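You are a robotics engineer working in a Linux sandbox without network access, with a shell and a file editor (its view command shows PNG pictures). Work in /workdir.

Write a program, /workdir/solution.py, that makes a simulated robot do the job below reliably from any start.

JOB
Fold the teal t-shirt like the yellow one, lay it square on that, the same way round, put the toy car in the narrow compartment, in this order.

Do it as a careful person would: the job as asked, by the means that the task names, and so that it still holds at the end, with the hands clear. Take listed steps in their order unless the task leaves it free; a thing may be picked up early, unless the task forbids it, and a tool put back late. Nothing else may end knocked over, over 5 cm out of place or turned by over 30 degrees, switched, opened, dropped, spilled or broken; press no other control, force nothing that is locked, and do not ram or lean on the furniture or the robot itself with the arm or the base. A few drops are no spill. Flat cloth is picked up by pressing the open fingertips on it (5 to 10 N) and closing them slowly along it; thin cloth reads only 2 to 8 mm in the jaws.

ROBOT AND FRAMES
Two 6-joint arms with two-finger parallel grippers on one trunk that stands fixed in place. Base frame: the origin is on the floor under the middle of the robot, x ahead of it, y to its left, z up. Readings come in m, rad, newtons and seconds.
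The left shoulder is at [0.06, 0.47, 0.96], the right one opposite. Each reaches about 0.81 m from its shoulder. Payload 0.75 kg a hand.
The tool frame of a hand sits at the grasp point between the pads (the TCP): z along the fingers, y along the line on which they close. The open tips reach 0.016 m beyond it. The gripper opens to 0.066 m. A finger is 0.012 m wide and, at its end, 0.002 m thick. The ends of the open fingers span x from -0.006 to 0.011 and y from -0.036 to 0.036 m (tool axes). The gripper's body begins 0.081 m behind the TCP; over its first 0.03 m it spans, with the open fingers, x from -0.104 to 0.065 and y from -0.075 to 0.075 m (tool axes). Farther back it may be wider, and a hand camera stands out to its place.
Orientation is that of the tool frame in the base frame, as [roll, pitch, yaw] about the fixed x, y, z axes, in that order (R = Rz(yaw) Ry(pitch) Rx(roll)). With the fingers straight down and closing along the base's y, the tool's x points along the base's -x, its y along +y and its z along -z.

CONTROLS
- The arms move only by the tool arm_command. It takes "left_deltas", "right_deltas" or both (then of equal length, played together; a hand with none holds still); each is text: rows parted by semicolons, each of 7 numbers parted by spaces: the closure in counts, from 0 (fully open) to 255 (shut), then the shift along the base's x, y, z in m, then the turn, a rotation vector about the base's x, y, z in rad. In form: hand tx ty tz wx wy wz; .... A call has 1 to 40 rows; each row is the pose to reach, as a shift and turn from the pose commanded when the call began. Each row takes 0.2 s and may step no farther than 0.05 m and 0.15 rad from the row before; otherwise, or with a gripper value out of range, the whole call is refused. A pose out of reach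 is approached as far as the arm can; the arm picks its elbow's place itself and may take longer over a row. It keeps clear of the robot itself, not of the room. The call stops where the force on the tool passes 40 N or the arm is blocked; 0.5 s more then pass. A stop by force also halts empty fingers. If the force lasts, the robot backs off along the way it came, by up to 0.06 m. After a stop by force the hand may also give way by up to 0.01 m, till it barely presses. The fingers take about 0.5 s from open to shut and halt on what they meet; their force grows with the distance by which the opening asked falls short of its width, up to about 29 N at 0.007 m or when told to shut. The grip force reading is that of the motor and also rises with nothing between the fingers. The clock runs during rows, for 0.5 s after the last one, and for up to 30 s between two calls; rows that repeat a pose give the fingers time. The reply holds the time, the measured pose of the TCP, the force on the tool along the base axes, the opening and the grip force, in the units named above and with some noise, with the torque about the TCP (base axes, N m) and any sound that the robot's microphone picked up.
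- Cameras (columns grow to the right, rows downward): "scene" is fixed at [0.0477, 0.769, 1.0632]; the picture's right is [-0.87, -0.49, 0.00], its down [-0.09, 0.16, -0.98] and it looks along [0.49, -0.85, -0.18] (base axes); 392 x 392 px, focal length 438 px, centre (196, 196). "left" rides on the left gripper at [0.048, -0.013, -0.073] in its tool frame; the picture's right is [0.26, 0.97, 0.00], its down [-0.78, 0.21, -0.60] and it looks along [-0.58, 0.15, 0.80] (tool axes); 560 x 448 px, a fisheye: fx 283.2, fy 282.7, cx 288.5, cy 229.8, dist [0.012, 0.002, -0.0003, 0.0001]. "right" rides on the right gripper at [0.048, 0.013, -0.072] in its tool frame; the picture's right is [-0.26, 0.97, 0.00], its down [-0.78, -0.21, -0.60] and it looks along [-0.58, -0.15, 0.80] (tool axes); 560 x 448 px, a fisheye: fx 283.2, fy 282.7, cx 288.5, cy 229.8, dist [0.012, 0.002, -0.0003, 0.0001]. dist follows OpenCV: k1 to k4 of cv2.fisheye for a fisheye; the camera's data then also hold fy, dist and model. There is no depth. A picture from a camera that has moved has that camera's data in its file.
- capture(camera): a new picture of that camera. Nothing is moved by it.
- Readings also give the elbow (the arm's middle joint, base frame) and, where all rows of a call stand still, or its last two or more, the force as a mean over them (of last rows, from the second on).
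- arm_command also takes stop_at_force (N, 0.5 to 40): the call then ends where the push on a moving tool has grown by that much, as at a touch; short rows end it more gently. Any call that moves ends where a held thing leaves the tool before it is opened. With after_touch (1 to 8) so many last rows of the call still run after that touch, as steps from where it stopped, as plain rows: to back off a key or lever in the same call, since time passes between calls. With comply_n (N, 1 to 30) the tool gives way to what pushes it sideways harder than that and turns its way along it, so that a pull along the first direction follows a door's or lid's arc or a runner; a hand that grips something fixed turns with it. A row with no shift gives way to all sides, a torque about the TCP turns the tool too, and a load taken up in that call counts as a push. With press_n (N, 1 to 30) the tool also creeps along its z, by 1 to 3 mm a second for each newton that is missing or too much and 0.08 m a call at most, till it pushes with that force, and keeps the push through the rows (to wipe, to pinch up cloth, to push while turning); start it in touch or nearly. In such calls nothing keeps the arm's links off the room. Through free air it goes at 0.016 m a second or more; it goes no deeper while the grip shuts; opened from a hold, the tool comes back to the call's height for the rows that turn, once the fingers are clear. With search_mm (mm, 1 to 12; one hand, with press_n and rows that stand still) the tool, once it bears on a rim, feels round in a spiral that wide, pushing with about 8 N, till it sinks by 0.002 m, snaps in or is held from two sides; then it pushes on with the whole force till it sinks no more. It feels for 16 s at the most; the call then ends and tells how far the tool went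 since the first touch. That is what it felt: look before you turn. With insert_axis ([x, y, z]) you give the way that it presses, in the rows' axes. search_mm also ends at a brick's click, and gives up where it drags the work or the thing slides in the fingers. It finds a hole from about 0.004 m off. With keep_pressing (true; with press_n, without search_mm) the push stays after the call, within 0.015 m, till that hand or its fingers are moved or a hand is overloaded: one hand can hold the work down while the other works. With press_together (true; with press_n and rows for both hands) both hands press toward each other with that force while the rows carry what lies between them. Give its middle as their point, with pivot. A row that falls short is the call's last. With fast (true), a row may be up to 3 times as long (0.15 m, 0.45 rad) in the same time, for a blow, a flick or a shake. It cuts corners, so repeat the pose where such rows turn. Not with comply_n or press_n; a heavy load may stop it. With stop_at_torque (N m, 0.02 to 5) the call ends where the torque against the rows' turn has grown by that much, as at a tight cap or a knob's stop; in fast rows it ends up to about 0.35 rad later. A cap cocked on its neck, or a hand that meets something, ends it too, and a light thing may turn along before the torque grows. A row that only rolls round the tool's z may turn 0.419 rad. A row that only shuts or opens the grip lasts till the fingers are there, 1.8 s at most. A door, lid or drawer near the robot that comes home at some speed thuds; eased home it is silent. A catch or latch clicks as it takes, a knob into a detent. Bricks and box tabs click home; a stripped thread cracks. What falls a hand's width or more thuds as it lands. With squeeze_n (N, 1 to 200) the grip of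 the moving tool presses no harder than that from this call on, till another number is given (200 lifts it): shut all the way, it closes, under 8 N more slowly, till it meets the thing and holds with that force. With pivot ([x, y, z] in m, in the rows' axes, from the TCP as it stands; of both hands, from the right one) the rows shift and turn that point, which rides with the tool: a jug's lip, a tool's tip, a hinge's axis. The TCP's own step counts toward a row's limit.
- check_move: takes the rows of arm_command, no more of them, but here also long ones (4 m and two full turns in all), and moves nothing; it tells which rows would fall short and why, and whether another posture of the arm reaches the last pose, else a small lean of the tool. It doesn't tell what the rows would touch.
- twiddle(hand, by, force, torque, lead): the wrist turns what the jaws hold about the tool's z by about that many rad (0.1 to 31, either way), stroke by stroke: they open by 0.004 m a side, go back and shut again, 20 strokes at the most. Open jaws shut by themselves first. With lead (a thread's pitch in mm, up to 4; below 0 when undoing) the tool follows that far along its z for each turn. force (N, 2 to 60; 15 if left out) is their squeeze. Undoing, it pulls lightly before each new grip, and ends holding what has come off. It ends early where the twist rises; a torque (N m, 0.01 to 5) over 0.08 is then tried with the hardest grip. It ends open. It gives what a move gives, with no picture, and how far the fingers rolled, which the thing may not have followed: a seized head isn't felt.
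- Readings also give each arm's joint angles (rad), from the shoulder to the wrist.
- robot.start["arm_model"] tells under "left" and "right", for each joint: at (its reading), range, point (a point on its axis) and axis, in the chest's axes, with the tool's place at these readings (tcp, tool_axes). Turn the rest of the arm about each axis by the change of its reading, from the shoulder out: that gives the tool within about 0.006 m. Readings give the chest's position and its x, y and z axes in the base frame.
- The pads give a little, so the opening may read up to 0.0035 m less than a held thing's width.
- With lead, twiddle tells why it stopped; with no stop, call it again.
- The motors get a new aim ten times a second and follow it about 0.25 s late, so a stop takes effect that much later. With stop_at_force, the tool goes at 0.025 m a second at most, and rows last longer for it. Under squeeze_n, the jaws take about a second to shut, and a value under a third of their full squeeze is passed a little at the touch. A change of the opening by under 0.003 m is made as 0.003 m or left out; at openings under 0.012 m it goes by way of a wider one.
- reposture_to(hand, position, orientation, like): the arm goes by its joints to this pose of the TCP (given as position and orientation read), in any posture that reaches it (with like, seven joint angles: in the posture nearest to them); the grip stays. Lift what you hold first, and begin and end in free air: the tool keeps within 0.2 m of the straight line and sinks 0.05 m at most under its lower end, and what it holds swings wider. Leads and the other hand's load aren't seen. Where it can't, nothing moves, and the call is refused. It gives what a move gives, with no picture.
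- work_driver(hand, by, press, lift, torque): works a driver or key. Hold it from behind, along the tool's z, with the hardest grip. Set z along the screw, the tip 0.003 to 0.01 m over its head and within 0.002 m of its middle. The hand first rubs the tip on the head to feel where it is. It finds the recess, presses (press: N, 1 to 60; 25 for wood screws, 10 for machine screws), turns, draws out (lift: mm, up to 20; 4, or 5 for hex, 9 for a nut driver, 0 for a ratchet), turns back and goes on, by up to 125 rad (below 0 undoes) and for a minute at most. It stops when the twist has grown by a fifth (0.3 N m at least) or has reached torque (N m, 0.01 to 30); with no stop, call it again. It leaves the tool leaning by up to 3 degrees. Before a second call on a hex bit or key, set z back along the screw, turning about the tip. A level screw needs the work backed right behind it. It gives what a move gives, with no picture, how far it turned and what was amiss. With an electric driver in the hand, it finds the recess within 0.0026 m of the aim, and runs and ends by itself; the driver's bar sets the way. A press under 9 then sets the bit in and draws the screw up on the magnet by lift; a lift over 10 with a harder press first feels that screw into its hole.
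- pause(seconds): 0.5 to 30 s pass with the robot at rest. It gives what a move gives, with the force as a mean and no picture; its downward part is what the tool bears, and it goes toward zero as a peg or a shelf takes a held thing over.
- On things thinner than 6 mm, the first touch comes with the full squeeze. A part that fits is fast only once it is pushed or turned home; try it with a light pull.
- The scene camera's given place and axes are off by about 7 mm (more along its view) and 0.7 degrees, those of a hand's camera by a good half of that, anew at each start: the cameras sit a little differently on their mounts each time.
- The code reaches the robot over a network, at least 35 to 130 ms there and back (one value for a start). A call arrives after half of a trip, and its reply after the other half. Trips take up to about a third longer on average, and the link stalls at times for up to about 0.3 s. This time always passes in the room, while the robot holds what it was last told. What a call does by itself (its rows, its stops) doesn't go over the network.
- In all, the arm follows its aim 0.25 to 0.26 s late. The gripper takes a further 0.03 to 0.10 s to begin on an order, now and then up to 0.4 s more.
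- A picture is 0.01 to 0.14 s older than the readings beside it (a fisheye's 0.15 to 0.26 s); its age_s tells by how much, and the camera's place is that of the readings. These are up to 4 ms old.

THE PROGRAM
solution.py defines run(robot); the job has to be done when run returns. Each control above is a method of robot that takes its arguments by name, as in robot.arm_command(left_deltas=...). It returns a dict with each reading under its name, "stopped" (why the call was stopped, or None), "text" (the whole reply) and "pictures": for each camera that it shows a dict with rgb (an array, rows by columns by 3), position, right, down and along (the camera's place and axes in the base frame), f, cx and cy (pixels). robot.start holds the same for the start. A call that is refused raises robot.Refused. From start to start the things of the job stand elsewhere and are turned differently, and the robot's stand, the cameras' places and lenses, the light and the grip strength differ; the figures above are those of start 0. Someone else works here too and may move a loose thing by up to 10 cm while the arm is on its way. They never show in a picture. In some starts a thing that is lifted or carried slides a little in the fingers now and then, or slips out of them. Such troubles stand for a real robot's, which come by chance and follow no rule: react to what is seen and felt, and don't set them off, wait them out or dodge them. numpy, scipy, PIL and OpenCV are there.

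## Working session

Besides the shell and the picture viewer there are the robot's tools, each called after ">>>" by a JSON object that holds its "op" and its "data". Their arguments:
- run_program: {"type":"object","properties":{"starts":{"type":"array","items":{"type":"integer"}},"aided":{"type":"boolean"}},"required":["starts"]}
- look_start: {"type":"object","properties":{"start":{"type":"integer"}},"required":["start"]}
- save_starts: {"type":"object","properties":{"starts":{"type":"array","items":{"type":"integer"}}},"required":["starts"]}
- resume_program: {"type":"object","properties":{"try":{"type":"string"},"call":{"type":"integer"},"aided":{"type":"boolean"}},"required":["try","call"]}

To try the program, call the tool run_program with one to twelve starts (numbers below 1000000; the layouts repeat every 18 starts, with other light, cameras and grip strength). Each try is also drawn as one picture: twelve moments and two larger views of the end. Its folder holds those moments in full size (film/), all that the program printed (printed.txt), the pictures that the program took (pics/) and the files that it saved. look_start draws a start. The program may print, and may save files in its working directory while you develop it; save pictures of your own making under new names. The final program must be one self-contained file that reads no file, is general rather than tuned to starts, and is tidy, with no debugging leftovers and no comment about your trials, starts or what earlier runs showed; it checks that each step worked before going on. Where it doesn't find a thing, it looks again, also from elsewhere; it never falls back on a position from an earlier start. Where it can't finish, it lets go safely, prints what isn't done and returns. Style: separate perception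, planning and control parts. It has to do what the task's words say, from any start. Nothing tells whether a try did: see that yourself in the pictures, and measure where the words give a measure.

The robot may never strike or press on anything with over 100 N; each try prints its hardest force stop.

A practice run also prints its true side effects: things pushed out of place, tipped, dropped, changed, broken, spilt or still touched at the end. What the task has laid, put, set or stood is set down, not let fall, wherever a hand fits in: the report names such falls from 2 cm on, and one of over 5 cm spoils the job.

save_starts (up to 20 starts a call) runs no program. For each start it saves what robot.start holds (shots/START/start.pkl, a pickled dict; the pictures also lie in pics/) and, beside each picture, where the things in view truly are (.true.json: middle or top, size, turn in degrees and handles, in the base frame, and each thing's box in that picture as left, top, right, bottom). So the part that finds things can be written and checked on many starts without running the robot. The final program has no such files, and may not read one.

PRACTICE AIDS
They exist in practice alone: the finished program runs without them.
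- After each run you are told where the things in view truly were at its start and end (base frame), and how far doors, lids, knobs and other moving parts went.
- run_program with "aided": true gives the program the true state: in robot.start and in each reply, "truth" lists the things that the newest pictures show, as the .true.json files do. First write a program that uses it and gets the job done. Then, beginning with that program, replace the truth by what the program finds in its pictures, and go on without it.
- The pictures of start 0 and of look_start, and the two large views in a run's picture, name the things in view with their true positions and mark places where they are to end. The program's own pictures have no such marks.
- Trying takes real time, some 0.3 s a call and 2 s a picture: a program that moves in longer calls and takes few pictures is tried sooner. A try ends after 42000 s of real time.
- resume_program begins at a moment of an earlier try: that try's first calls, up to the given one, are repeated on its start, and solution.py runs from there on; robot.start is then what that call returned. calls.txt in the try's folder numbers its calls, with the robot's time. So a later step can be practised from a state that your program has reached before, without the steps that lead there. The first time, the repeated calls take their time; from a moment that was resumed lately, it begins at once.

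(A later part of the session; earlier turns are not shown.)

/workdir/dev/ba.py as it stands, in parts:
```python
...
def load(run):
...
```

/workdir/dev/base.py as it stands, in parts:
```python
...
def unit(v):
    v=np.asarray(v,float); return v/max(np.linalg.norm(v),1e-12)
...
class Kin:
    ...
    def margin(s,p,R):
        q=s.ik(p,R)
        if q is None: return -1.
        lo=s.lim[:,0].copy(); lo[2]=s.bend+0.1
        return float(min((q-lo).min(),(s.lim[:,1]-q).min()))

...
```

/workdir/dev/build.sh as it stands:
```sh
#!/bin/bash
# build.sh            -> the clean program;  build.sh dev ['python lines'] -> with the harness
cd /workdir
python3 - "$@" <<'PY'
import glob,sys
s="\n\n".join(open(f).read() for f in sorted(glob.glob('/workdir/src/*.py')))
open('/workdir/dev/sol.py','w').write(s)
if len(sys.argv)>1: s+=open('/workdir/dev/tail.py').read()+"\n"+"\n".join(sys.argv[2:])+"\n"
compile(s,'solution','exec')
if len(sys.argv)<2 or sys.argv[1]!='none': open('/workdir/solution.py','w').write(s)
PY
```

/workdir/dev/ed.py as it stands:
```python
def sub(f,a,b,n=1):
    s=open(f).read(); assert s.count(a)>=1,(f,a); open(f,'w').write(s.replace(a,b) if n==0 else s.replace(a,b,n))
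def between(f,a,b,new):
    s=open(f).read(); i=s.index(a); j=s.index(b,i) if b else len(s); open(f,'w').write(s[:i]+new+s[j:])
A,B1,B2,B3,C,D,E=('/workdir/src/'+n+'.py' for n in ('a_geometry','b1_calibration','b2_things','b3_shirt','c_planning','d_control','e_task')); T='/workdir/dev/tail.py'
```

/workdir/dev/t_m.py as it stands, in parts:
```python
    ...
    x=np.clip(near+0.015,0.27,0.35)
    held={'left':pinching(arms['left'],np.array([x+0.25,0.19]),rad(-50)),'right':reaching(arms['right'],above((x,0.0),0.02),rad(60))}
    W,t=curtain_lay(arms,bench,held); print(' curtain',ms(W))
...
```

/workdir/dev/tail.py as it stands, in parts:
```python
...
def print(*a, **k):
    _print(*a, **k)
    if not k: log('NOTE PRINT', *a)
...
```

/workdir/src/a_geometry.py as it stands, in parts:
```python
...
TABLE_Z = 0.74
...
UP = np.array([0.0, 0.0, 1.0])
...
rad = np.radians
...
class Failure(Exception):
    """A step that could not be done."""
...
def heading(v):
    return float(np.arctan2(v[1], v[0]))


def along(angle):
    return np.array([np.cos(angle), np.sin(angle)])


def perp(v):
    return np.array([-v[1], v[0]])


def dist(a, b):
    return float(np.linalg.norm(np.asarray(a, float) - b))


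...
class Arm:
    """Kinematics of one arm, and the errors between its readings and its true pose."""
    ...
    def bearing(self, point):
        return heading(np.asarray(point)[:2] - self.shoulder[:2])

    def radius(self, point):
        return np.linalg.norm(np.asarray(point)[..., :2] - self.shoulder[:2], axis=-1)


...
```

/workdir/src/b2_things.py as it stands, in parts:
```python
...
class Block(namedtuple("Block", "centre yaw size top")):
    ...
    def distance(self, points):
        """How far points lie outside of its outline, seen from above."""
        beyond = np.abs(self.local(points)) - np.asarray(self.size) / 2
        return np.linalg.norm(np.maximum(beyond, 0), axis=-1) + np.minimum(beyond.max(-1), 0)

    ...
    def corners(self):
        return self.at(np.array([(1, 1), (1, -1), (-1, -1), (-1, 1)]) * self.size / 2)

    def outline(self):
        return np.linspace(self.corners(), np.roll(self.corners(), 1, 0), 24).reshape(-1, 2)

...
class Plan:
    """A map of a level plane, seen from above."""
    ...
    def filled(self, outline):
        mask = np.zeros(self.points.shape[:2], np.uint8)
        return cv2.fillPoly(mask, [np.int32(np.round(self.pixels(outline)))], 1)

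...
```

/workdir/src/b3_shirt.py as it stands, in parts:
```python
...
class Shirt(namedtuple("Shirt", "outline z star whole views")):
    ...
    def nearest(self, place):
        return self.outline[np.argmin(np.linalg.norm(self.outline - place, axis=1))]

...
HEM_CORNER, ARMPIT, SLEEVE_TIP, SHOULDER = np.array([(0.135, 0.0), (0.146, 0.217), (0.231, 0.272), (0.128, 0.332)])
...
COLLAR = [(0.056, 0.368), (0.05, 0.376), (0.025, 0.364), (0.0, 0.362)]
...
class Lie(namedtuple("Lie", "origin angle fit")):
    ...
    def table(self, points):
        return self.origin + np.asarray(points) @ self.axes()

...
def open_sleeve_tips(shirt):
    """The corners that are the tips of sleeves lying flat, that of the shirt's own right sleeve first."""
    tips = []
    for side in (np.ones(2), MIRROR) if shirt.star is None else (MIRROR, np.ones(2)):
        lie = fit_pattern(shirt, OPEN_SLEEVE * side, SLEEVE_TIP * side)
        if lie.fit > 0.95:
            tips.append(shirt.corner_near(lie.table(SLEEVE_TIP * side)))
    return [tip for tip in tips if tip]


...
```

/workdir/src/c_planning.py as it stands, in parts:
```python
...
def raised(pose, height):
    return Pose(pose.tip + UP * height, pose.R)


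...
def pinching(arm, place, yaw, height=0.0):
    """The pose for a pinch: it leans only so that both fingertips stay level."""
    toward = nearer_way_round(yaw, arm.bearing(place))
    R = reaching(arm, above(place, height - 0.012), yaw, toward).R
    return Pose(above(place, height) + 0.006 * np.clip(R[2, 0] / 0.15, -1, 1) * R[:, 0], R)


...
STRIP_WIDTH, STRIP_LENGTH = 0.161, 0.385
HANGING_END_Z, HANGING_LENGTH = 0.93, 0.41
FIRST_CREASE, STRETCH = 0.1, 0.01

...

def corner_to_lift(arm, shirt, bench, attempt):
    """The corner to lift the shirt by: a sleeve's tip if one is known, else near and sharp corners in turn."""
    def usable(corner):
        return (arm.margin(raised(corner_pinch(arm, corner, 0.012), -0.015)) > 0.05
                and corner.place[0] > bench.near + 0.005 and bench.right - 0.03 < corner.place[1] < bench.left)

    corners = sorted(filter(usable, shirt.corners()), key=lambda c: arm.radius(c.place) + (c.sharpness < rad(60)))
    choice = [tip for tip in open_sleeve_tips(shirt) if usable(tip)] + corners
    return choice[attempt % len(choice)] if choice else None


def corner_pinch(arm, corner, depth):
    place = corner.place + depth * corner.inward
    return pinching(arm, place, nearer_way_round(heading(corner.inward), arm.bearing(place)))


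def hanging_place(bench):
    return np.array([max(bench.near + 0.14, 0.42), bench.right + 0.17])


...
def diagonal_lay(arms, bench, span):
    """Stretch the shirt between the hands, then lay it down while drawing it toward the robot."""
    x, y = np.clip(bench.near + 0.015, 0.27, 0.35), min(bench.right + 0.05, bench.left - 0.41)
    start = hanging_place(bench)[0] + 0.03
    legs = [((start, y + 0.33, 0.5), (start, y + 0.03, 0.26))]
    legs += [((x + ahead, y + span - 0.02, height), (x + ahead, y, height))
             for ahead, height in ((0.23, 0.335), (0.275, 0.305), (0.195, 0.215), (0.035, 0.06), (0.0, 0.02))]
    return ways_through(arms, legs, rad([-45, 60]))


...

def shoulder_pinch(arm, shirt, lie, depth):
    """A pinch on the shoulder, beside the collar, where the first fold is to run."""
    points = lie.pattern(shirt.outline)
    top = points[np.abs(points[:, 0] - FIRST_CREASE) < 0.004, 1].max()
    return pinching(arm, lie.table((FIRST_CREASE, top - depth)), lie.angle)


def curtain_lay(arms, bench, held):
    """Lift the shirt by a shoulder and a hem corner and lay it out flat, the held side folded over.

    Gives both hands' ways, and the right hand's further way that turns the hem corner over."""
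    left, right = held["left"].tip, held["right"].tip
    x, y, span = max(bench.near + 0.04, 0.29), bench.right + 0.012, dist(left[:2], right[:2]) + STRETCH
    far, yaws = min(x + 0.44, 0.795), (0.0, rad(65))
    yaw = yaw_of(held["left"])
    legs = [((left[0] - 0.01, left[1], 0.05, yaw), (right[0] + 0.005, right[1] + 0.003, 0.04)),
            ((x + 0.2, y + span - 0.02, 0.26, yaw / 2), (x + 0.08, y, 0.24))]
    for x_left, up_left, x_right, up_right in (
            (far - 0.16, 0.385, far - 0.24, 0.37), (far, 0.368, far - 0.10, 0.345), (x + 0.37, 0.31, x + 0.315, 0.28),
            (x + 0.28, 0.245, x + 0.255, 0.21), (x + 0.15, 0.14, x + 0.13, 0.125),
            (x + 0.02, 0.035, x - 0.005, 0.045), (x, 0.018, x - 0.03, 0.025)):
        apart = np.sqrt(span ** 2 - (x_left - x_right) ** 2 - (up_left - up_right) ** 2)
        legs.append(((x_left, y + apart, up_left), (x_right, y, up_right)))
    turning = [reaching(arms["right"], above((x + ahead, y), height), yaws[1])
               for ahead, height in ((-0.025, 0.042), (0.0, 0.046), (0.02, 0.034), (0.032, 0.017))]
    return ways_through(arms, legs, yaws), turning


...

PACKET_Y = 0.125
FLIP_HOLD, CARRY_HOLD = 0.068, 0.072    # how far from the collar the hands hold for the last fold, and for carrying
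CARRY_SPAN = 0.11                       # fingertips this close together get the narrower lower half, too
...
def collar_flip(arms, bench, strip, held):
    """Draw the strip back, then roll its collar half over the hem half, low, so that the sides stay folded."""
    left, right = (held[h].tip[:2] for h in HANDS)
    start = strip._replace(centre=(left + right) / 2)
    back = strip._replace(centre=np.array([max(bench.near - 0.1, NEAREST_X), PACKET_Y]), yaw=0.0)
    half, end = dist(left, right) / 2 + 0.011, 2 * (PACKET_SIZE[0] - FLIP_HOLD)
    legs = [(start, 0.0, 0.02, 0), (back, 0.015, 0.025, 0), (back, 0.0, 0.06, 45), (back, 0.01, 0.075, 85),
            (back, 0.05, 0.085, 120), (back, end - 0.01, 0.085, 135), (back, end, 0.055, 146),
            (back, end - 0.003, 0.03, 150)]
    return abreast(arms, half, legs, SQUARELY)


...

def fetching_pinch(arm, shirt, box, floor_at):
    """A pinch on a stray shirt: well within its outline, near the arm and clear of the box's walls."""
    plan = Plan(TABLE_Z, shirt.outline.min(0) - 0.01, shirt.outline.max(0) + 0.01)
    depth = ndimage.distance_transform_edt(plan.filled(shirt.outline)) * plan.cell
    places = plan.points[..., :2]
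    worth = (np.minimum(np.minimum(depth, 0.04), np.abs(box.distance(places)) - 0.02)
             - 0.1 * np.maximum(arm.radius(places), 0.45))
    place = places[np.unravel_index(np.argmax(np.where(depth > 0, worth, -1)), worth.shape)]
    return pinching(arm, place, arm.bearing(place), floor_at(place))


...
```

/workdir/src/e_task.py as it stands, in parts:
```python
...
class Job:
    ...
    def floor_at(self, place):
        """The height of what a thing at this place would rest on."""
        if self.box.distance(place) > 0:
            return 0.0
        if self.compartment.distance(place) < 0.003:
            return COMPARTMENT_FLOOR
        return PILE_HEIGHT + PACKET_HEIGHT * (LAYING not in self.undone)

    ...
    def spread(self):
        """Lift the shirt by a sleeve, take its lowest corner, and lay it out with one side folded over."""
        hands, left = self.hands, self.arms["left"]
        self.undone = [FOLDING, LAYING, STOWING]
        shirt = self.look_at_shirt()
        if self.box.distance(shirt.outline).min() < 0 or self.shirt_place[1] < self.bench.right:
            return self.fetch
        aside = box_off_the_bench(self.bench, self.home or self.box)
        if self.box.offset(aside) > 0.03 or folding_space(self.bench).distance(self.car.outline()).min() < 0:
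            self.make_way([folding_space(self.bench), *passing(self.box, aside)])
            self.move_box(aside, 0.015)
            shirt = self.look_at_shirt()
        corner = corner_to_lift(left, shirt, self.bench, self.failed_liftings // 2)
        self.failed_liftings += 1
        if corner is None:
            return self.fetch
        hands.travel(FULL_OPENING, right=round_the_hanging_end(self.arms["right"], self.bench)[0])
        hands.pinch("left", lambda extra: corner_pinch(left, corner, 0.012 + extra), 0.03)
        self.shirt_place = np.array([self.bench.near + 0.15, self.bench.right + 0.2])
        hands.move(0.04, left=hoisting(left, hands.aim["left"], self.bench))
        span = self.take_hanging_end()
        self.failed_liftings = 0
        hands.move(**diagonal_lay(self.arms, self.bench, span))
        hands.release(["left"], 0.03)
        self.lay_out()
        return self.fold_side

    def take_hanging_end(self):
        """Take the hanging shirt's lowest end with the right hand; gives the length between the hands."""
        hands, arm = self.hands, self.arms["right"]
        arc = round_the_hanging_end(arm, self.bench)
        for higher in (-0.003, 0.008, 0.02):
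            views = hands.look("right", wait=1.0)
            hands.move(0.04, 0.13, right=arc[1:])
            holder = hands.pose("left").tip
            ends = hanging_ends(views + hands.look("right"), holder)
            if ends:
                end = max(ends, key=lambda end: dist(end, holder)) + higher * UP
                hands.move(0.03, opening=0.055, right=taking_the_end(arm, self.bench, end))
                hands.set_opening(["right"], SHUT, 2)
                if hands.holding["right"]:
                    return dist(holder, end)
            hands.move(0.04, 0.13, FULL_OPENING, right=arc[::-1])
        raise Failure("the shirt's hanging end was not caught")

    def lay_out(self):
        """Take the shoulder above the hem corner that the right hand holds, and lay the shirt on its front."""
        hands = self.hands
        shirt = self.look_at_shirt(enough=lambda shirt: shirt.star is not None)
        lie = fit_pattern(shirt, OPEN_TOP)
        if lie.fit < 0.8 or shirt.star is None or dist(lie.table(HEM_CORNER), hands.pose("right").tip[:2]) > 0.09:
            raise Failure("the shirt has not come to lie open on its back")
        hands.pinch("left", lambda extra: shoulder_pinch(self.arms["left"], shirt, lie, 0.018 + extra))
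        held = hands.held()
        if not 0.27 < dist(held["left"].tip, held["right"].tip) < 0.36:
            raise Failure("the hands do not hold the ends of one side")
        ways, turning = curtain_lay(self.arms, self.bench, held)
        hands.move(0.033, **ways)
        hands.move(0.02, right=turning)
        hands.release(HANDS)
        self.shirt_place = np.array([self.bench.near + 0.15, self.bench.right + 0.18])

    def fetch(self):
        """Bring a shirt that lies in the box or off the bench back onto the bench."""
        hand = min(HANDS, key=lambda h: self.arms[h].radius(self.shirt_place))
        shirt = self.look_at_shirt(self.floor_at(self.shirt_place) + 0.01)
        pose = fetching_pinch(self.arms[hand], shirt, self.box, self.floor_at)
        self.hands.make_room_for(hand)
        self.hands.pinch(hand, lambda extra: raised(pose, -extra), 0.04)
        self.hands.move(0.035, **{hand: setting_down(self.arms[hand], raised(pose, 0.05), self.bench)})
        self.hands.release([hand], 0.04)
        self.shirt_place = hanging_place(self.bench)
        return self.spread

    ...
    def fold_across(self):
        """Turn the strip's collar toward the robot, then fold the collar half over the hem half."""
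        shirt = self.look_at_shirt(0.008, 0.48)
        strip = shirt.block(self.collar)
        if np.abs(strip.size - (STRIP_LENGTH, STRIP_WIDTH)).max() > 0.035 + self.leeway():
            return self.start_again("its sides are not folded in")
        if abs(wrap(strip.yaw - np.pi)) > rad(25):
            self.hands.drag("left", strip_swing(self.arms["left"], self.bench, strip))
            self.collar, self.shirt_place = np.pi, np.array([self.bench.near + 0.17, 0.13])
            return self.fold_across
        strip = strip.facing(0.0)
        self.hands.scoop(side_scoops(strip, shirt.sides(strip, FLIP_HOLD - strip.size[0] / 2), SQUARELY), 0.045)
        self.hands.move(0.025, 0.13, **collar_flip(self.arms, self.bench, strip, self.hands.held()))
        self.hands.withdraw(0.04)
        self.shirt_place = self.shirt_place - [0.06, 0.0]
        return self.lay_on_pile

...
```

```bash
cd /workdir/dev; grep -n -A16 "^def star_centre" ../src/b2_things.py; python3 - <<'E'
from ed import *
between(C,'def shoulder_pinch','def curtain_lay','''def shoulder_pinch(arm, shirt, lie, depth):
    """A pinch where the first fold is to run; it closes along the shoulder seam, and so takes both layers."""
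    outward = perp(unit(lie.table(SHOULDER) - lie.table(COLLAR[0])))
    return pinching(arm, shirt.nearest(lie.table(FIRST_CREASE)) - depth * outward, heading(outward))


''')
sub(C,'FIRST_CREASE, STRETCH = 0.1, 0.01','FIRST_CREASE, STRETCH = (0.097, 0.348), 0.008')
sub(C,'far, yaws = min(x + 0.44, 0.795), (0.0, rad(65))','far, yaws = min(x + 0.44, 0.795), rad([LEFT_YAW, 65])')
sub(C,'0.26, yaw / 2)','0.26, (yaw + yaws[0]) / 2)')
sub(C,'HANGING_END_Z, HANGING_LENGTH = 0.93, 0.41','HANGING_END_Z, HANGING_LENGTH = 0.93, 0.41\nLEFT_YAW = 60')
between(C,'def corner_to_lift','def corner_pinch','''def corner_to_lift(arm, shirt, bench, collar, attempt):
    """The corner to lift the shirt by: a sleeve's tip, else one toward the collar, else a near and sharp one."""
    def usable(corner):
        return (arm.margin(raised(corner_pinch(arm, corner, 0.012), -0.015)) > 0.05
                and corner.place[0] > bench.near + 0.005 and bench.right - 0.03 < corner.place[1] < bench.left)

    def rank(corner):
        if collar is None:
            return arm.radius(corner.place) + (corner.sharpness < rad(60))
        return -corner.place @ along(collar + rad(45))

    choice = list(filter(usable, open_sleeve_tips(shirt) + sorted(shirt.corners(), key=rank)))
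    return choice[attempt % len(choice)] if choice else None


''')
sub(C,'legs = [((start, y + 0.33, 0.5), (start, y + 0.03, 0.26))]','legs = [((start, y + 0.03 + 0.73 * span, 0.26 + 0.58 * span), (start, y + 0.03, 0.26))]')
between(C,'def fetching_pinch','# ====','''def fetching_pinch(arm, shirt, collar, box, floor_at):
    """A pinch on a stray shirt: within its outline, toward its collar, within reach and clear of the box's walls."""
    plan = Plan(TABLE_Z, shirt.outline.min(0) - 0.01, shirt.outline.max(0) + 0.01)
    depth = ndimage.distance_transform_edt(plan.filled(shirt.outline)) * plan.cell
    places = plan.points[..., :2]
    worth = (np.minimum(np.minimum(depth, 0.02), np.abs(box.distance(places)) - 0.015)
             + 0.1 * places @ along(np.pi if collar is None else collar) - 0.3 * np.maximum(arm.radius(places), 0.58))
    place = places[np.unravel_index(np.argmax(np.where(depth > 0, worth, -1)), worth.shape)]
    return pinching(arm, place, arm.bearing(place), floor_at(place))


''')
sub(C,'FLIP_HOLD, CARRY_HOLD = 0.068, 0.072','FLIP_HOLD, CARRY_HOLD = 0.068, 0.078')
sub(C,'dist(left, right) / 2 + 0.011, 2','dist(left, right) / 2 + FLIP_SPREAD, 2')
sub(C,'PACKET_Y = 0.125','PACKET_Y, FLIP_SPREAD = 0.125, 0.006')
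sub(E,'corner_to_lift(left, shirt, self.bench, self.failed_liftings // 2)','corner_to_lift(left, shirt, self.bench, self.collar, self.failed_liftings // 2)')
sub(E,'''        self.shirt_place = np.array([self.bench.near + 0.15, self.bench.right + 0.2])
''','''        self.collar, self.shirt_place = None, np.array([self.bench.near + 0.15, self.bench.right + 0.2])
''')
sub(E,'''                end = max(ends, key=lambda end: dist(end, holder)) + higher * UP
''','''                end = max(ends, key=lambda end: dist(end, holder)) + higher * UP
                if dist(end, holder) < 0.7 * HANGING_LENGTH:
                    raise Failure("the shirt does not fall open")
''')
sub(E,'shirt, lie, 0.018 + extra))','shirt, lie, 0.009 + extra), 0.026)')
sub(E,'fetching_pinch(self.arms[hand], shirt, self.box, self.floor_at)','fetching_pinch(self.arms[hand], shirt, self.collar, self.box, self.floor_at)')
sub(E,'''        self.shirt_place = hanging_place(self.bench)
        return self.spread''','''        self.collar, self.shirt_place = None, hanging_place(self.bench)
        return self.spread''')
sub(E,'        self.shirt_place = self.shirt_place - [0.06, 0.0]\n','        self.collar, self.shirt_place = 0.0, self.shirt_place - [0.06, 0.0]\n')
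sub(B3,'lie.fit > 0.95','lie.fit > 0.92')
E
cat ed.py; sed -n '/^def shoulder_pinch/,/^def hem_pinch/p' ../src/c_planning.py | head -20; ./build.sh none; sed -i 's/rad(-50)),/rad(12)),/; s/x+0.25,0.19/x+0.26,0.2/' t_m.py; python3 t_m.py; python3 - <<'E'
from h import *
S=pickle.load(open('/workdir/shots/0/start.pkl','rb')); a=Arm(S['arm_model']['left'],np.array(S['chest position']))
for x in (0.53,0.57,0.61,0.63):
    p=pinching(a,np.array([x,0.195]),rad(12)); print(x,a.margin(raised(p,-0.012)),np.degrees(np.arccos(-p.R[2,2])))
E
```

```text
147:def star_centre(views, outline, height):
148-    """The middle of the white print on the shirt within this outline, or None."""
149-    plan = Plan(height, outline.min(0) - 0.02, outline.max(0) + 0.02, 0.002)
150-    white, _ = plan.blend(views, lambda view: (np.abs(np.log(view.colour / view.colour[..., 1:2])).max(2) < 0.2)
151-                          & (view.colour[..., 1] > 0.6))
152-    stars = plan.patches((white > 0.5) & (cv2.erode(plan.filled(outline), disc(6)) > 0), 0.0004)
153-    return stars[0].mean(0) if stars else None
154-
155-
156-BOX_HEIGHT, COMPARTMENT_FLOOR, PILE_HEIGHT, PACKET_HEIGHT, CAR_HEIGHT = 0.068, 0.03, 0.042, 0.025, 0.03
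157-CAR_BODY, CAR_SIZE = (0.067, 0.024), (0.074, 0.041)
158-
159-
160-def find_pile(views):
161-    """The yellow shirt, its yaw pointing to its collar."""
162-    top = TABLE_Z + PILE_HEIGHT
163-    blocks = coloured_blocks(views, ["yellow"], top, 0.015)
def sub(f,a,b,n=1):
    s=open(f).read(); assert s.count(a)>=1,(f,a); open(f,'w').write(s.replace(a,b) if n==0 else s.replace(a,b,n))
def between(f,a,b,new):
    s=open(f).read(); i=s.index(a); j=s.index(b,i) if b else len(s); open(f,'w').write(s[:i]+new+s[j:])
A,B1,B2,B3,C,D,E=('/workdir/src/'+n+'.py' for n in ('a_geometry','b1_calibration','b2_things','b3_shirt','c_planning','d_control','e_task')); T='/workdir/dev/tail.py'
def shoulder_pinch(arm, shirt, lie, depth):
    """A pinch where the first fold is to run; it closes along the shoulder seam, and so takes both layers."""
    outward = perp(unit(lie.table(SHOULDER) - lie.table(COLLAR[0])))
    return pinching(arm, shirt.nearest(lie.table(FIRST_CREASE)) - depth * outward, heading(outward))


def curtain_lay(arms, bench, held):
    """Lift the shirt by a shoulder and a hem corner and lay it out flat, the held side folded over.

    Gives both hands' ways, and the right hand's further way that turns the hem corner over."""
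    left, right = held["left"].tip, held["right"].tip
    x, y, span = max(bench.near + 0.04, 0.29), bench.right + 0.012, dist(left[:2], right[:2]) + STRETCH
    far, yaws = min(x + 0.44, 0.795), rad([LEFT_YAW, 65])
    yaw = yaw_of(held["left"])
    legs = [((left[0] - 0.01, left[1], 0.05, yaw), (right[0] + 0.005, right[1] + 0.003, 0.04)),
            ((x + 0.2, y + span - 0.02, 0.26, (yaw + yaws[0]) / 2), (x + 0.08, y, 0.24))]
    for x_left, up_left, x_right, up_right in (
            (far - 0.16, 0.385, far - 0.24, 0.37), (far, 0.368, far - 0.10, 0.345), (x + 0.37, 0.31, x + 0.315, 0.28),
            (x + 0.28, 0.245, x + 0.255, 0.21), (x + 0.15, 0.14, x + 0.13, 0.125),
            (x + 0.02, 0.035, x - 0.005, 0.045), (x, 0.018, x - 0.03, 0.025)):
near 0.235
 curtain {'left': [0.41, 0.62, 0.28, 0.26, 0.28, 0.35, 0.91, 0.51, 0.43], 'right': [0.45, 0.47, 0.25, 0.25, 0.16, 0.19, 0.37, 0.56, 0.55]}
 scoop {'left': [0.9, 0.66, 0.62], 'right': [0.38, 0.14, 0.2]}
 flip {'left': [0.65, 0.48, 0.46, 0.47, 0.53, 0.58, 0.49, 0.45, 0.57, 0.58], 'right': [0.17, 0.25, 0.25, 0.29, 0.38, 0.11, 0.11, 0.12, 0.33, 0.2]} [0.516 0.061 0.77 ]
 carry scoop [0.484 0.13 ] {'left': [0.79, 0.5, 0.46], 'right': [0.43, 0.17, 0.06]} [np.float64(44.0), np.float64(44.0), np.float64(44.0)]
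near 0.285
 curtain {'left': [0.31, 0.53, 0.19, 0.18, 0.28, 0.18, 0.82, 0.56, 0.48], 'right': [0.4, 0.15, 0.28, 0.23, 0.2, 0.28, 0.21, 0.5, 0.5]}
 scoop {'left': [0.97, 0.63, 0.62], 'right': [0.48, 0.24, 0.25]}
 flip {'left': [0.64, 0.48, 0.46, 0.47, 0.53, 0.58, 0.49, 0.45, 0.57, 0.58], 'right': [0.27, 0.25, 0.25, 0.29, 0.38, 0.11, 0.11, 0.12, 0.33, 0.2]} [0.516 0.061 0.77 ]
 carry scoop [0.484 0.13 ] {'left': [0.79, 0.5, 0.46], 'right': [0.43, 0.17, 0.06]} [np.float64(44.0), np.float64(44.0), np.float64(44.0)]
near 0.335
 curtain {'left': [0.17, 0.23, 0.21, 0.24, 0.15, 0.22, 0.67, 0.64, 0.56], 'right': [0.3, 0.28, 0.2, 0.2, 0.15, 0.24, 0.24, 0.41, 0.43]}
 scoop {'left': [0.84, 0.53, 0.53], 'right': [0.53, 0.27, 0.16]}
 flip {'left': [0.55, 0.48, 0.46, 0.47, 0.53, 0.58, 0.49, 0.45, 0.57, 0.58], 'right': [0.24, 0.25, 0.25, 0.29, 0.38, 0.11, 0.11, 0.12, 0.33, 0.2]} [0.516 0.061 0.77 ]
 carry scoop [0.484 0.13 ] {'left': [0.79, 0.5, 0.46], 'right': [0.43, 0.17, 0.06]} [np.float64(44.0), np.float64(44.0), np.float64(44.0)]
[array([0.82, 0.75, 1.09, 0.12, 0.53, 1.26]), array([0.83, 1.  , 1.11, 0.21, 0.27, 1.17]), array([0.88, 1.16, 0.77, 0.04, 0.44, 1.38])] [[-3.0543 -1.8151  0.2961 -3.0543 -1.8326 -3.0543]
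 [ 3.0543  1.2217  3.1067  3.0543  2.1991  3.0543]]
0.53 0.26477019103790134 0.0
0.57 0.15781799879451186 4.000000000000042
0.61 0.14929130877017371 18.000000000000007
0.63 0.14431692359663195 25.999999999999996
```

```bash
cd /workdir/dev; ./build.sh dev "OPTS['stop']=lambda n,h: n=='spread' and h.count('fold_side')>0 and (h.count('fold_across')==0 or time.time()-_T0>5000) or time.time()-_T0>5000 and n in ('fold_side','fold_across','fetch')" "OPTS['scene']={}" "LEFT_YAW=(60,35)[int(os.getcwd().split('start')[-1])%2]"
```

```text
(no output)
```

>>> {"op": "run_program", "data": {"starts": [56,58,60,61,63,64,65,67,68,69,70,71], "aided": true}}

```text
start 56: the program ran to its end; ended at 416 s after 238 calls; force stops 0; side effects: none; picture: runs/055_start56/film.png
truly, at the start (base frame, m): teal t-shirt middle [0.472, 0.385, 0.762], its own corners (two of the hem, then the upper outer ends) [[0.386, 0.389, 0.742], [0.456, 0.302, 0.741], [0.516, 0.308, 0.741], [0.381, 0.463, 0.741]], the middle of its top edge [0.533, 0.374, 0.742], 25% lying open; toy car middle [0.421, -0.144, 0.759], turned -91.0 degrees; narrow compartment top [0.505, -0.285, 0.77], turned -92.0 degrees; pink gift box middle [0.627, -0.289, 0.774], turned -92.0 degrees; small glue bottle middle [0.435, -0.47, 0.793], turned -90.0 degrees; folded yellow t-shirt middle [0.659, -0.289, 0.774], turned -92.0 degrees; spare roller sleeve middle [0.513, -0.445, 0.77], turned 90.0 degrees; folded white t-shirt middle [0.66, -0.291, 0.754], turned -92.0 degrees
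truly, at the end (base frame, m): teal t-shirt middle [0.658, -0.276, 0.799], its own corners (two of the hem, then the upper outer ends) [[0.729, -0.261, 0.795], [0.723, -0.276, 0.791], [0.682, -0.237, 0.8], [0.63, -0.282, 0.79]], the middle of its top edge [0.759, -0.262, 0.787], 27% lying open; toy car middle [0.504, -0.285, 0.789], turned -92.0 degrees; narrow compartment top [0.504, -0.284, 0.77], turned -91.0 degrees; small glue bottle middle [0.435, -0.47, 0.793], turned -90.0 degrees; spare roller sleeve middle [0.513, -0.445, 0.77], turned 90.0 degrees; round paste brush middle [0.346, -0.504, 0.757], turned 0.0 degrees; pink gift box middle [0.626, -0.286, 0.774], turned -91.0 degrees; small glue bottle middle [0.435, -0.542, 0.793], turned -70.0 degrees; spare roller sleeve middle [0.513, -0.508, 0.77], turned 90.0 degrees; folded yellow t-shirt middle [0.66, -0.286, 0.774], turned -91.0 degrees; spare roller sleeve middle [0.513, -0.571, 0.77], turned 90.0 degrees; folded white t-shirt middle [0.661, -0.287, 0.754], turned -91.0 degrees
undone []

start 58: the program ran to its end; ended at 4377 s after 2791 calls; force stops 0; side effects: gift tee on the floor; picture: runs/055_start58/film.png
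truly, at the start (base frame, m): teal t-shirt middle [0.495, 0.339, 0.762], its own corners (two of the hem, then the upper outer ends) [[0.414, 0.37, 0.742], [0.454, 0.265, 0.741], [0.514, 0.253, 0.741], [0.431, 0.441, 0.741]], the middle of its top edge [0.55, 0.311, 0.742], 26% lying open; toy car middle [0.389, -0.154, 0.759], turned 9.0 degrees; narrow compartment top [0.587, -0.272, 0.77], turned -77.0 degrees
truly, at the end (base frame, m): teal t-shirt middle [0.331, 0.022, 0.025], its own corners (two of the hem, then the upper outer ends) [[0.288, 0.161, 0.002], [0.418, 0.101, 0.006], [0.395, -0.039, 0.001], [0.379, 0.105, 0.004]], the middle of its top edge [0.28, 0.026, 0.004], 23% lying open; toy car middle [0.389, -0.154, 0.759], turned 9.0 degrees; narrow compartment top [0.587, -0.272, 0.77], turned -77.0 degrees; small glue bottle middle [0.485, -0.52, 0.793], turned -90.0 degrees; round paste brush middle [0.396, -0.554, 0.757], turned 0.0 degrees; spare roller sleeve middle [0.563, -0.495, 0.77], turned 90.0 degrees; small glue bottle middle [0.485, -0.592, 0.793], turned -70.0 degrees; pink gift box middle [0.706, -0.244, 0.774], turned -77.0 degrees
93]
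Trouble in spread: the shirt has not come to lie open on its back
Trouble in spread: the shirt has not come to lie open on its back
Trouble in spread: the shirt has not come to lie open on its back
Trouble in spread: the shirt has not come to lie open on its back
Trouble in spread: the shirt has not come to lie open on its back
Trouble in spread: the shirt has not come to lie open on its back
Trouble in spread: the shirt has not come to lie open on its back
Trouble in spread: the shirt has not come to lie open on its back
Trouble in spread: the shirt has not come to lie open on its back
Trouble in spread: the shirt has not come to lie open on its back
Trouble in spread: the shirt has not come to lie open on its back
Trouble in spread: the shirt has not come to lie open on its back
Trouble in spread: the shirt has not come to lie open on its back
Trouble in spread: the shirt has not come to lie open on its back
Trouble in spread: the shirt has not come to lie open on its back
Trouble in spread: the shirt has not come to lie open on its back
Trouble in spread: the shirt has not come to lie open on its back
Trouble in spread: the shirt has not come to lie open on its back
Trouble in spread: the shirt has not come to lie open on its back
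Trouble in spread: the shirt has not come to lie open on its back
Trouble in spread: the shirt has not come to lie open on its back
Trouble in spread: the shirt has not come to lie open on its back
Trouble in spread: the shirt has not come to lie open on its back
Trouble in spread: the right arm does not reach [0.43 0.18 0.93]
Trouble in spread: the left hand lost its hold
Trouble in spread: the shirt has not come to lie open on its back
Trouble in spread: the shirt has not come to lie open on its back
Trouble in spread: the teal shirt is not seen
Trouble in spread: the teal shirt is not seen
Trouble in spread: the teal shirt is not seen
Trouble in spread: the teal shirt is not seen
Trouble in spread: the teal shirt is not seen
Trouble in spread: the teal shirt is not seen
Trouble in spread: the teal shirt is not seen
Trouble in spread: the teal shirt is not seen
Trouble in spread: the teal shirt is not seen
Trouble in spread: the teal shirt is not seen
Trouble in spread: the teal shirt is not seen
Trouble in spread: the teal shirt is not seen
Trouble in spread: the teal shirt is not seen
Trouble in spread: the teal shirt is not seen
undone ['fold the t-shirt', 'lay it on the yellow one', 'put the car in the compartment']

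start 60: the program ran to its end; ended at 442 s after 248 calls; force stops 0; side effects: none; picture: runs/055_start60/film.png
truly, at the start (base frame, m): teal t-shirt middle [0.428, 0.164, 0.762], its own corners (two of the hem, then the upper outer ends) [[0.342, 0.157, 0.742], [0.422, 0.08, 0.741], [0.481, 0.094, 0.741], [0.327, 0.23, 0.741]], the middle of its top edge [0.489, 0.161, 0.742], 25% lying open; toy car middle [0.308, -0.358, 0.759], turned -95.0 degrees; narrow compartment top [0.441, -0.321, 0.77], turned -107.0 degrees; pink gift box middle [0.558, -0.356, 0.774], turned -107.0 degrees; folded yellow t-shirt middle [0.59, -0.364, 0.774], turned -107.0 degrees; folded white t-shirt middle [0.587, -0.365, 0.754], turned -107.0 degrees
truly, at the end (base frame, m): teal t-shirt middle [0.584, -0.358, 0.801], its own corners (two of the hem, then the upper outer ends) [[0.649, -0.363, 0.795], [0.636, -0.377, 0.79], [0.587, -0.357, 0.794], [0.571, -0.34, 0.803]], the middle of its top edge [0.685, -0.39, 0.786], 30% lying open; toy car middle [0.444, -0.322, 0.789], turned -107.0 degrees; narrow compartment top [0.444, -0.322, 0.77], turned -105.0 degrees; pink gift box middle [0.561, -0.354, 0.774], turned -105.0 degrees; folded yellow t-shirt middle [0.593, -0.362, 0.774], turned -105.0 degrees; folded white t-shirt middle [0.591, -0.363, 0.754], turned -105.0 degrees; small glue bottle middle [0.385, -0.62, 0.793], turned -90.0 degrees; spare roller sleeve middle [0.463, -0.595, 0.77], turned 90.0 degrees
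Trouble in stow_car: the car was not caught
undone []

start 61: the program ran to its end; ended at 432 s after 242 calls; force stops 0; side effects: none; picture: runs/055_start61/film.png
truly, at the start (base frame, m): teal t-shirt middle [0.474, 0.234, 0.762], its own corners (two of the hem, then the upper outer ends) [[0.391, 0.258, 0.742], [0.439, 0.157, 0.741], [0.499, 0.149, 0.741], [0.403, 0.331, 0.741]], the middle of its top edge [0.531, 0.21, 0.742], 26% lying open; toy car middle [0.397, -0.285, 0.759], turned 3.0 degrees; narrow compartment top [0.535, -0.376, 0.77], turned -96.0 degrees
truly, at the end (base frame, m): teal t-shirt middle [0.679, -0.39, 0.801], its own corners (two of the hem, then the upper outer ends) [[0.742, -0.374, 0.794], [0.711, -0.414, 0.797], [0.714, -0.364, 0.804], [0.656, -0.38, 0.795]], the middle of its top edge [0.771, -0.369, 0.786], 27% lying open; toy car middle [0.525, -0.372, 0.789], turned 83.0 degrees; narrow compartment top [0.525, -0.376, 0.77], turned -96.0 degrees; pink gift box middle [0.646, -0.389, 0.774], turned -96.0 degrees; small glue bottle middle [0.435, -0.57, 0.793], turned -90.0 degrees; spare roller sleeve middle [0.513, -0.545, 0.77], turned 90.0 degrees; round paste brush middle [0.346, -0.604, 0.757], turned 0.0 degrees
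undone []

start 63: the program ran to its end; ended at 425 s after 247 calls; force stops 0; side effects: none; picture: runs/055_start63/film.png
truly, at the start (base frame, m): teal t-shirt middle [0.551, 0.259, 0.762], its own corners (two of the hem, then the upper outer ends) [[0.465, 0.259, 0.742], [0.539, 0.175, 0.741], [0.599, 0.184, 0.741], [0.456, 0.332, 0.741]], the middle of its top edge [0.612, 0.251, 0.742], 25% lying open; toy car middle [0.353, -0.347, 0.759], turned -115.0 degrees; narrow compartment top [0.503, -0.328, 0.77], turned -66.0 degrees; pink gift box middle [0.614, -0.278, 0.774], turned -66.0 degrees; folded yellow t-shirt middle [0.643, -0.263, 0.774], turned -66.0 degrees; folded white t-shirt middle [0.642, -0.263, 0.754], turned -66.0 degrees
truly, at the end (base frame, m): teal t-shirt middle [0.63, -0.255, 0.801], its own corners (two of the hem, then the upper outer ends) [[0.666, -0.195, 0.791], [0.693, -0.226, 0.79], [0.629, -0.206, 0.807], [0.598, -0.25, 0.794]], the middle of its top edge [0.711, -0.213, 0.786], 26% lying open; toy car middle [0.499, -0.328, 0.789], turned -63.0 degrees; narrow compartment top [0.499, -0.326, 0.77], turned -64.0 degrees; pink gift box middle [0.608, -0.273, 0.774], turned -64.0 degrees; small glue bottle middle [0.435, -0.57, 0.793], turned -90.0 degrees; folded yellow t-shirt middle [0.639, -0.257, 0.774], turned -64.0 degrees; spare roller sleeve middle [0.513, -0.545, 0.77], turned 90.0 degrees; folded white t-shirt middle [0.638, -0.257, 0.754], turned -64.0 degrees
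undone []

start 64: the program ran to its end; ended at 483 s after 271 calls; force stops 0; side effects: none; picture: runs/055_start64/film.png
truly, at the start (base frame, m): teal t-shirt middle [0.591, 0.444, 0.762], its own corners (two of the hem, then the upper outer ends) [[0.507, 0.466, 0.742], [0.558, 0.367, 0.741], [0.618, 0.361, 0.741], [0.516, 0.539, 0.741]], the middle of its top edge [0.648, 0.422, 0.742], 25% lying open; toy car middle [0.399, -0.31, 0.759], turned 84.0 degrees; narrow compartment top [0.515, -0.22, 0.77], turned -82.0 degrees; pink gift box middle [0.636, -0.203, 0.774], turned -82.0 degrees; folded yellow t-shirt middle [0.668, -0.198, 0.774], turned -82.0 degrees; small glue bottle middle [0.485, -0.42, 0.793], turned -90.0 degrees
truly, at the end (base frame, m): teal t-shirt middle [0.66, -0.19, 0.802], its own corners (two of the hem, then the upper outer ends) [[0.699, -0.143, 0.793], [0.711, -0.191, 0.796], [0.686, -0.173, 0.804], [0.641, -0.185, 0.798]], the middle of its top edge [0.749, -0.152, 0.786], 29% lying open; toy car middle [0.514, -0.218, 0.789], turned 99.0 degrees; narrow compartment top [0.514, -0.22, 0.77], turned -81.0 degrees; small glue bottle middle [0.485, -0.42, 0.793], turned -90.0 degrees; round paste brush middle [0.396, -0.454, 0.757], turned 0.0 degrees; small glue bottle middle [0.485, -0.492, 0.793], turned -70.0 degrees; spare roller sleeve middle [0.563, -0.395, 0.77], turned 90.0 degrees; pink gift box middle [0.634, -0.201, 0.774], turned -81.0 degrees; spare roller sleeve middle [0.563, -0.458, 0.77], turned 90.0 degrees; red nozzle cap middle [0.455, -0.56, 0.751], turned 90.0 degrees; spare roller sleeve middle [0.563, -0.521, 0.77], turned 90.0 degrees; folded yellow t-shirt middle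 [0.666, -0.195, 0.774], turned -81.0 degrees; red nozzle cap middle [0.5, -0.56, 0.751], turned 90.0 degrees
undone []

start 65: the program ran to its end; ended at 429 s after 249 calls; force stops 0; side effects: none; picture: runs/055_start65/film.png
truly, at the start (base frame, m): teal t-shirt middle [0.569, 0.298, 0.762], its own corners (two of the hem, then the upper outer ends) [[0.482, 0.307, 0.742], [0.547, 0.216, 0.741], [0.608, 0.219, 0.741], [0.482, 0.381, 0.741]], the middle of its top edge [0.628, 0.284, 0.742], 25% lying open; toy car middle [0.444, -0.375, 0.759], turned -73.0 degrees; narrow compartment top [0.612, -0.264, 0.77], turned -116.0 degrees
truly, at the end (base frame, m): teal t-shirt middle [0.759, -0.311, 0.801], its own corners (two of the hem, then the upper outer ends) [[0.825, -0.281, 0.8], [0.822, -0.345, 0.799], [0.803, -0.312, 0.791], [0.742, -0.296, 0.803]], the middle of its top edge [0.854, -0.336, 0.786], 27% lying open; toy car middle [0.612, -0.261, 0.789], turned -114.0 degrees; narrow compartment top [0.61, -0.263, 0.77], turned -114.0 degrees; small glue bottle middle [0.535, -0.57, 0.793], turned -90.0 degrees
Trouble in lay_on_pile: the right hand lost its hold
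undone []

start 67: the program ran to its end; ended at 461 s after 258 calls; force stops 0; side effects: none; picture: runs/055_start67/film.png
truly, at the start (base frame, m): teal t-shirt middle [0.523, 0.363, 0.762], its own corners (two of the hem, then the upper outer ends) [[0.437, 0.374, 0.742], [0.5, 0.282, 0.741], [0.56, 0.283, 0.741], [0.437, 0.448, 0.741]], the middle of its top edge [0.582, 0.347, 0.742], 26% lying open; toy car middle [0.447, -0.27, 0.759], turned 84.0 degrees; narrow compartment top [0.599, -0.178, 0.77], turned -117.0 degrees
truly, at the end (base frame, m): teal t-shirt middle [0.744, -0.243, 0.799], its own corners (two of the hem, then the upper outer ends) [[0.821, -0.253, 0.794], [0.797, -0.266, 0.791], [0.737, -0.244, 0.795], [0.746, -0.224, 0.794]], the middle of its top edge [0.841, -0.273, 0.787], 29% lying open; toy car middle [0.615, -0.181, 0.789], turned 63.0 degrees; narrow compartment top [0.611, -0.181, 0.77], turned -117.0 degrees; small glue bottle middle [0.485, -0.52, 0.793], turned -90.0 degrees; round paste brush middle [0.396, -0.554, 0.757], turned 0.0 degrees; spare roller sleeve middle [0.563, -0.495, 0.77], turned 90.0 degrees; small glue bottle middle [0.485, -0.592, 0.793], turned -70.0 degrees
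undone []

start 68: the program ran to its end; ended at 387 s after 220 calls; force stops 0; side effects: none; picture: runs/055_start68/film.png
truly, at the start (base frame, m): teal t-shirt middle [0.465, 0.269, 0.762], its own corners (two of the hem, then the upper outer ends) [[0.381, 0.292, 0.742], [0.432, 0.192, 0.741], [0.492, 0.185, 0.741], [0.391, 0.365, 0.741]], the middle of its top edge [0.522, 0.246, 0.742], 25% lying open; toy car middle [0.348, -0.358, 0.759], turned -56.0 degrees; narrow compartment top [0.505, -0.282, 0.77], turned -99.0 degrees; pink gift box middle [0.625, -0.302, 0.774], turned -99.0 degrees; pink lid middle [0.765, 0.29, 0.765], turned 2.0 degrees
truly, at the end (base frame, m): teal t-shirt middle [0.652, -0.302, 0.801], its own corners (two of the hem, then the upper outer ends) [[0.719, -0.312, 0.803], [0.714, -0.309, 0.792], [0.665, -0.31, 0.794], [0.621, -0.288, 0.796]], the middle of its top edge [0.74, -0.309, 0.786], 27% lying open; toy car middle [0.498, -0.28, 0.789], turned -99.0 degrees; narrow compartment top [0.5, -0.281, 0.77], turned -98.0 degrees; small glue bottle middle [0.385, -0.52, 0.793], turned -90.0 degrees; pink gift box middle [0.621, -0.299, 0.774], turned -98.0 degrees; spare roller sleeve middle [0.463, -0.495, 0.77], turned 90.0 degrees; spare roller sleeve middle [0.463, -0.558, 0.77], turned 90.0 degrees; round paste brush middle [0.296, -0.554, 0.757], turned 0.0 degrees; folded yellow t-shirt middle [0.655, -0.303, 0.774], turned -99.0 degrees; small glue bottle middle [0.385, -0.592, 0.793], turned -70.0 degrees; folded white t-shirt middle [0.653, -0.304, 0.754], turned -99.0 degrees
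undone []

start 69: the program ran to its end; ended at 423 s after 249 calls; force stops 0; side effects: none; picture: runs/055_start69/film.png
truly, at the start (base frame, m): teal t-shirt middle [0.411, 0.293, 0.762], its own corners (two of the hem, then the upper outer ends) [[0.327, 0.271, 0.742], [0.42, 0.21, 0.741], [0.475, 0.234, 0.741], [0.299, 0.34, 0.741]], the middle of its top edge [0.471, 0.302, 0.742], 26% lying open; toy car middle [0.338, -0.162, 0.759], turned -149.0 degrees; narrow compartment top [0.496, -0.21, 0.77], turned -106.0 degrees; pink gift box middle [0.613, -0.245, 0.774], turned -106.0 degrees; folded yellow t-shirt middle [0.645, -0.253, 0.774], turned -106.0 degrees; folded white t-shirt middle [0.642, -0.254, 0.754], turned -106.0 degrees
truly, at the end (base frame, m): teal t-shirt middle [0.64, -0.247, 0.801], its own corners (two of the hem, then the upper outer ends) [[0.708, -0.239, 0.798], [0.702, -0.251, 0.791], [0.645, -0.233, 0.799], [0.627, -0.239, 0.791]], the middle of its top edge [0.737, -0.272, 0.786], 27% lying open; toy car middle [0.496, -0.207, 0.789], turned -105.0 degrees; narrow compartment top [0.495, -0.211, 0.77], turned -106.0 degrees; small glue bottle middle [0.385, -0.52, 0.793], turned -90.0 degrees; spare roller sleeve middle [0.463, -0.495, 0.77], turned 90.0 degrees; pink gift box middle [0.612, -0.244, 0.774], turned -106.0 degrees; folded yellow t-shirt middle [0.644, -0.252, 0.774], turned -106.0 degrees; round paste brush middle [0.296, -0.554, 0.757], turned 0.0 degrees; spare roller sleeve middle [0.463, -0.558, 0.77], turned 90.0 degrees; small glue bottle middle [0.385, -0.592, 0.793], turned -70.0 degrees; folded white t-shirt middle [0.642, -0.253, 0.754], turned -106.0 degrees
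undone []

start 70: the program ran to its end; ended at 462 s after 272 calls; force stops 0; side effects: none; picture: runs/055_start70/film.png
truly, at the start (base frame, m): teal t-shirt middle [0.464, 0.357, 0.762], its own corners (two of the hem, then the upper outer ends) [[0.38, 0.38, 0.742], [0.43, 0.28, 0.741], [0.49, 0.273, 0.741], [0.391, 0.453, 0.741]], the middle of its top edge [0.521, 0.334, 0.742], 26% lying open; toy car middle [0.401, -0.311, 0.759], turned 64.0 degrees; narrow compartment top [0.312, -0.104, 0.77], turned -90.0 degrees; pink gift box middle [0.434, -0.104, 0.774], turned -90.0 degrees; folded yellow t-shirt middle [0.467, -0.103, 0.774], turned -90.0 degrees; folded white t-shirt middle [0.467, -0.104, 0.754], turned -90.0 degrees; pink lid middle [0.765, 0.39, 0.765], turned 2.0 degrees; spare roller sleeve middle [0.463, -0.395, 0.77], turned 90.0 degrees; small glue bottle middle [0.385, -0.42, 0.793], turned -90.0 degrees
truly, at the end (base frame, m): teal t-shirt middle [0.459, -0.108, 0.801], its own corners (two of the hem, then the upper outer ends) [[0.513, -0.101, 0.8], [0.503, -0.114, 0.802], [0.458, -0.107, 0.804], [0.444, -0.076, 0.794]], the middle of its top edge [0.566, -0.103, 0.787], 30% lying open; toy car middle [0.308, -0.106, 0.789], turned 88.0 degrees; narrow compartment top [0.311, -0.105, 0.77], turned -91.0 degrees; small glue bottle middle [0.385, -0.42, 0.793], turned -90.0 degrees; spare roller sleeve middle [0.463, -0.395, 0.77], turned 90.0 degrees; small glue bottle middle [0.385, -0.492, 0.793], turned -70.0 degrees; spare roller sleeve middle [0.463, -0.458, 0.77], turned 90.0 degrees; round paste brush middle [0.296, -0.454, 0.757], turned 0.0 degrees; folded yellow t-shirt middle [0.466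, -0.107, 0.774], turned -91.0 degrees; pink gift box middle [0.433, -0.107, 0.774], turned -91.0 degrees; spare roller sleeve middle [0.463, -0.521, 0.77], turned 90.0 degrees; folded white t-shirt middle [0.467, -0.108, 0.754], turned -91.0 degrees; red nozzle cap middle [0.355, -0.56, 0.751], turned 90.0 degrees; red nozzle cap middle [0.4, -0.56, 0.751], turned 90.0 degrees; spare roller sleeve middle [0.463, -0.584, 0.77], turned 90.0 degrees
undone []

start 71: the program ran to its end; ended at 419 s after 229 calls; force stops 0; side effects: none; picture: runs/055_start71/film.png
truly, at the start (base frame, m): teal t-shirt middle [0.487, 0.161, 0.762], its own corners (two of the hem, then the upper outer ends) [[0.4, 0.156, 0.742], [0.48, 0.077, 0.741], [0.539, 0.09, 0.741], [0.387, 0.228, 0.741]], the middle of its top edge [0.548, 0.158, 0.742], 25% lying open; toy car middle [0.381, -0.346, 0.759], turned -87.0 degrees; narrow compartment top [0.488, -0.366, 0.77], turned -83.0 degrees; pink gift box middle [0.609, -0.352, 0.774], turned -83.0 degrees; folded yellow t-shirt middle [0.642, -0.347, 0.774], turned -83.0 degrees; folded white t-shirt middle [0.642, -0.345, 0.754], turned -83.0 degrees
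truly, at the end (base frame, m): teal t-shirt middle [0.619, -0.343, 0.8], its own corners (two of the hem, then the upper outer ends) [[0.672, -0.28, 0.798], [0.692, -0.365, 0.791], [0.621, -0.3, 0.81], [0.601, -0.381, 0.79]], the middle of its top edge [0.717, -0.297, 0.803], 27% lying open; toy car middle [0.478, -0.361, 0.789], turned -82.0 degrees; narrow compartment top [0.478, -0.364, 0.77], turned -82.0 degrees; pink gift box middle [0.599, -0.347, 0.774], turned -82.0 degrees; folded yellow t-shirt middle [0.633, -0.341, 0.774], turned -82.0 degrees; folded white t-shirt middle [0.633, -0.339, 0.754], turned -82.0 degrees
undone []
```

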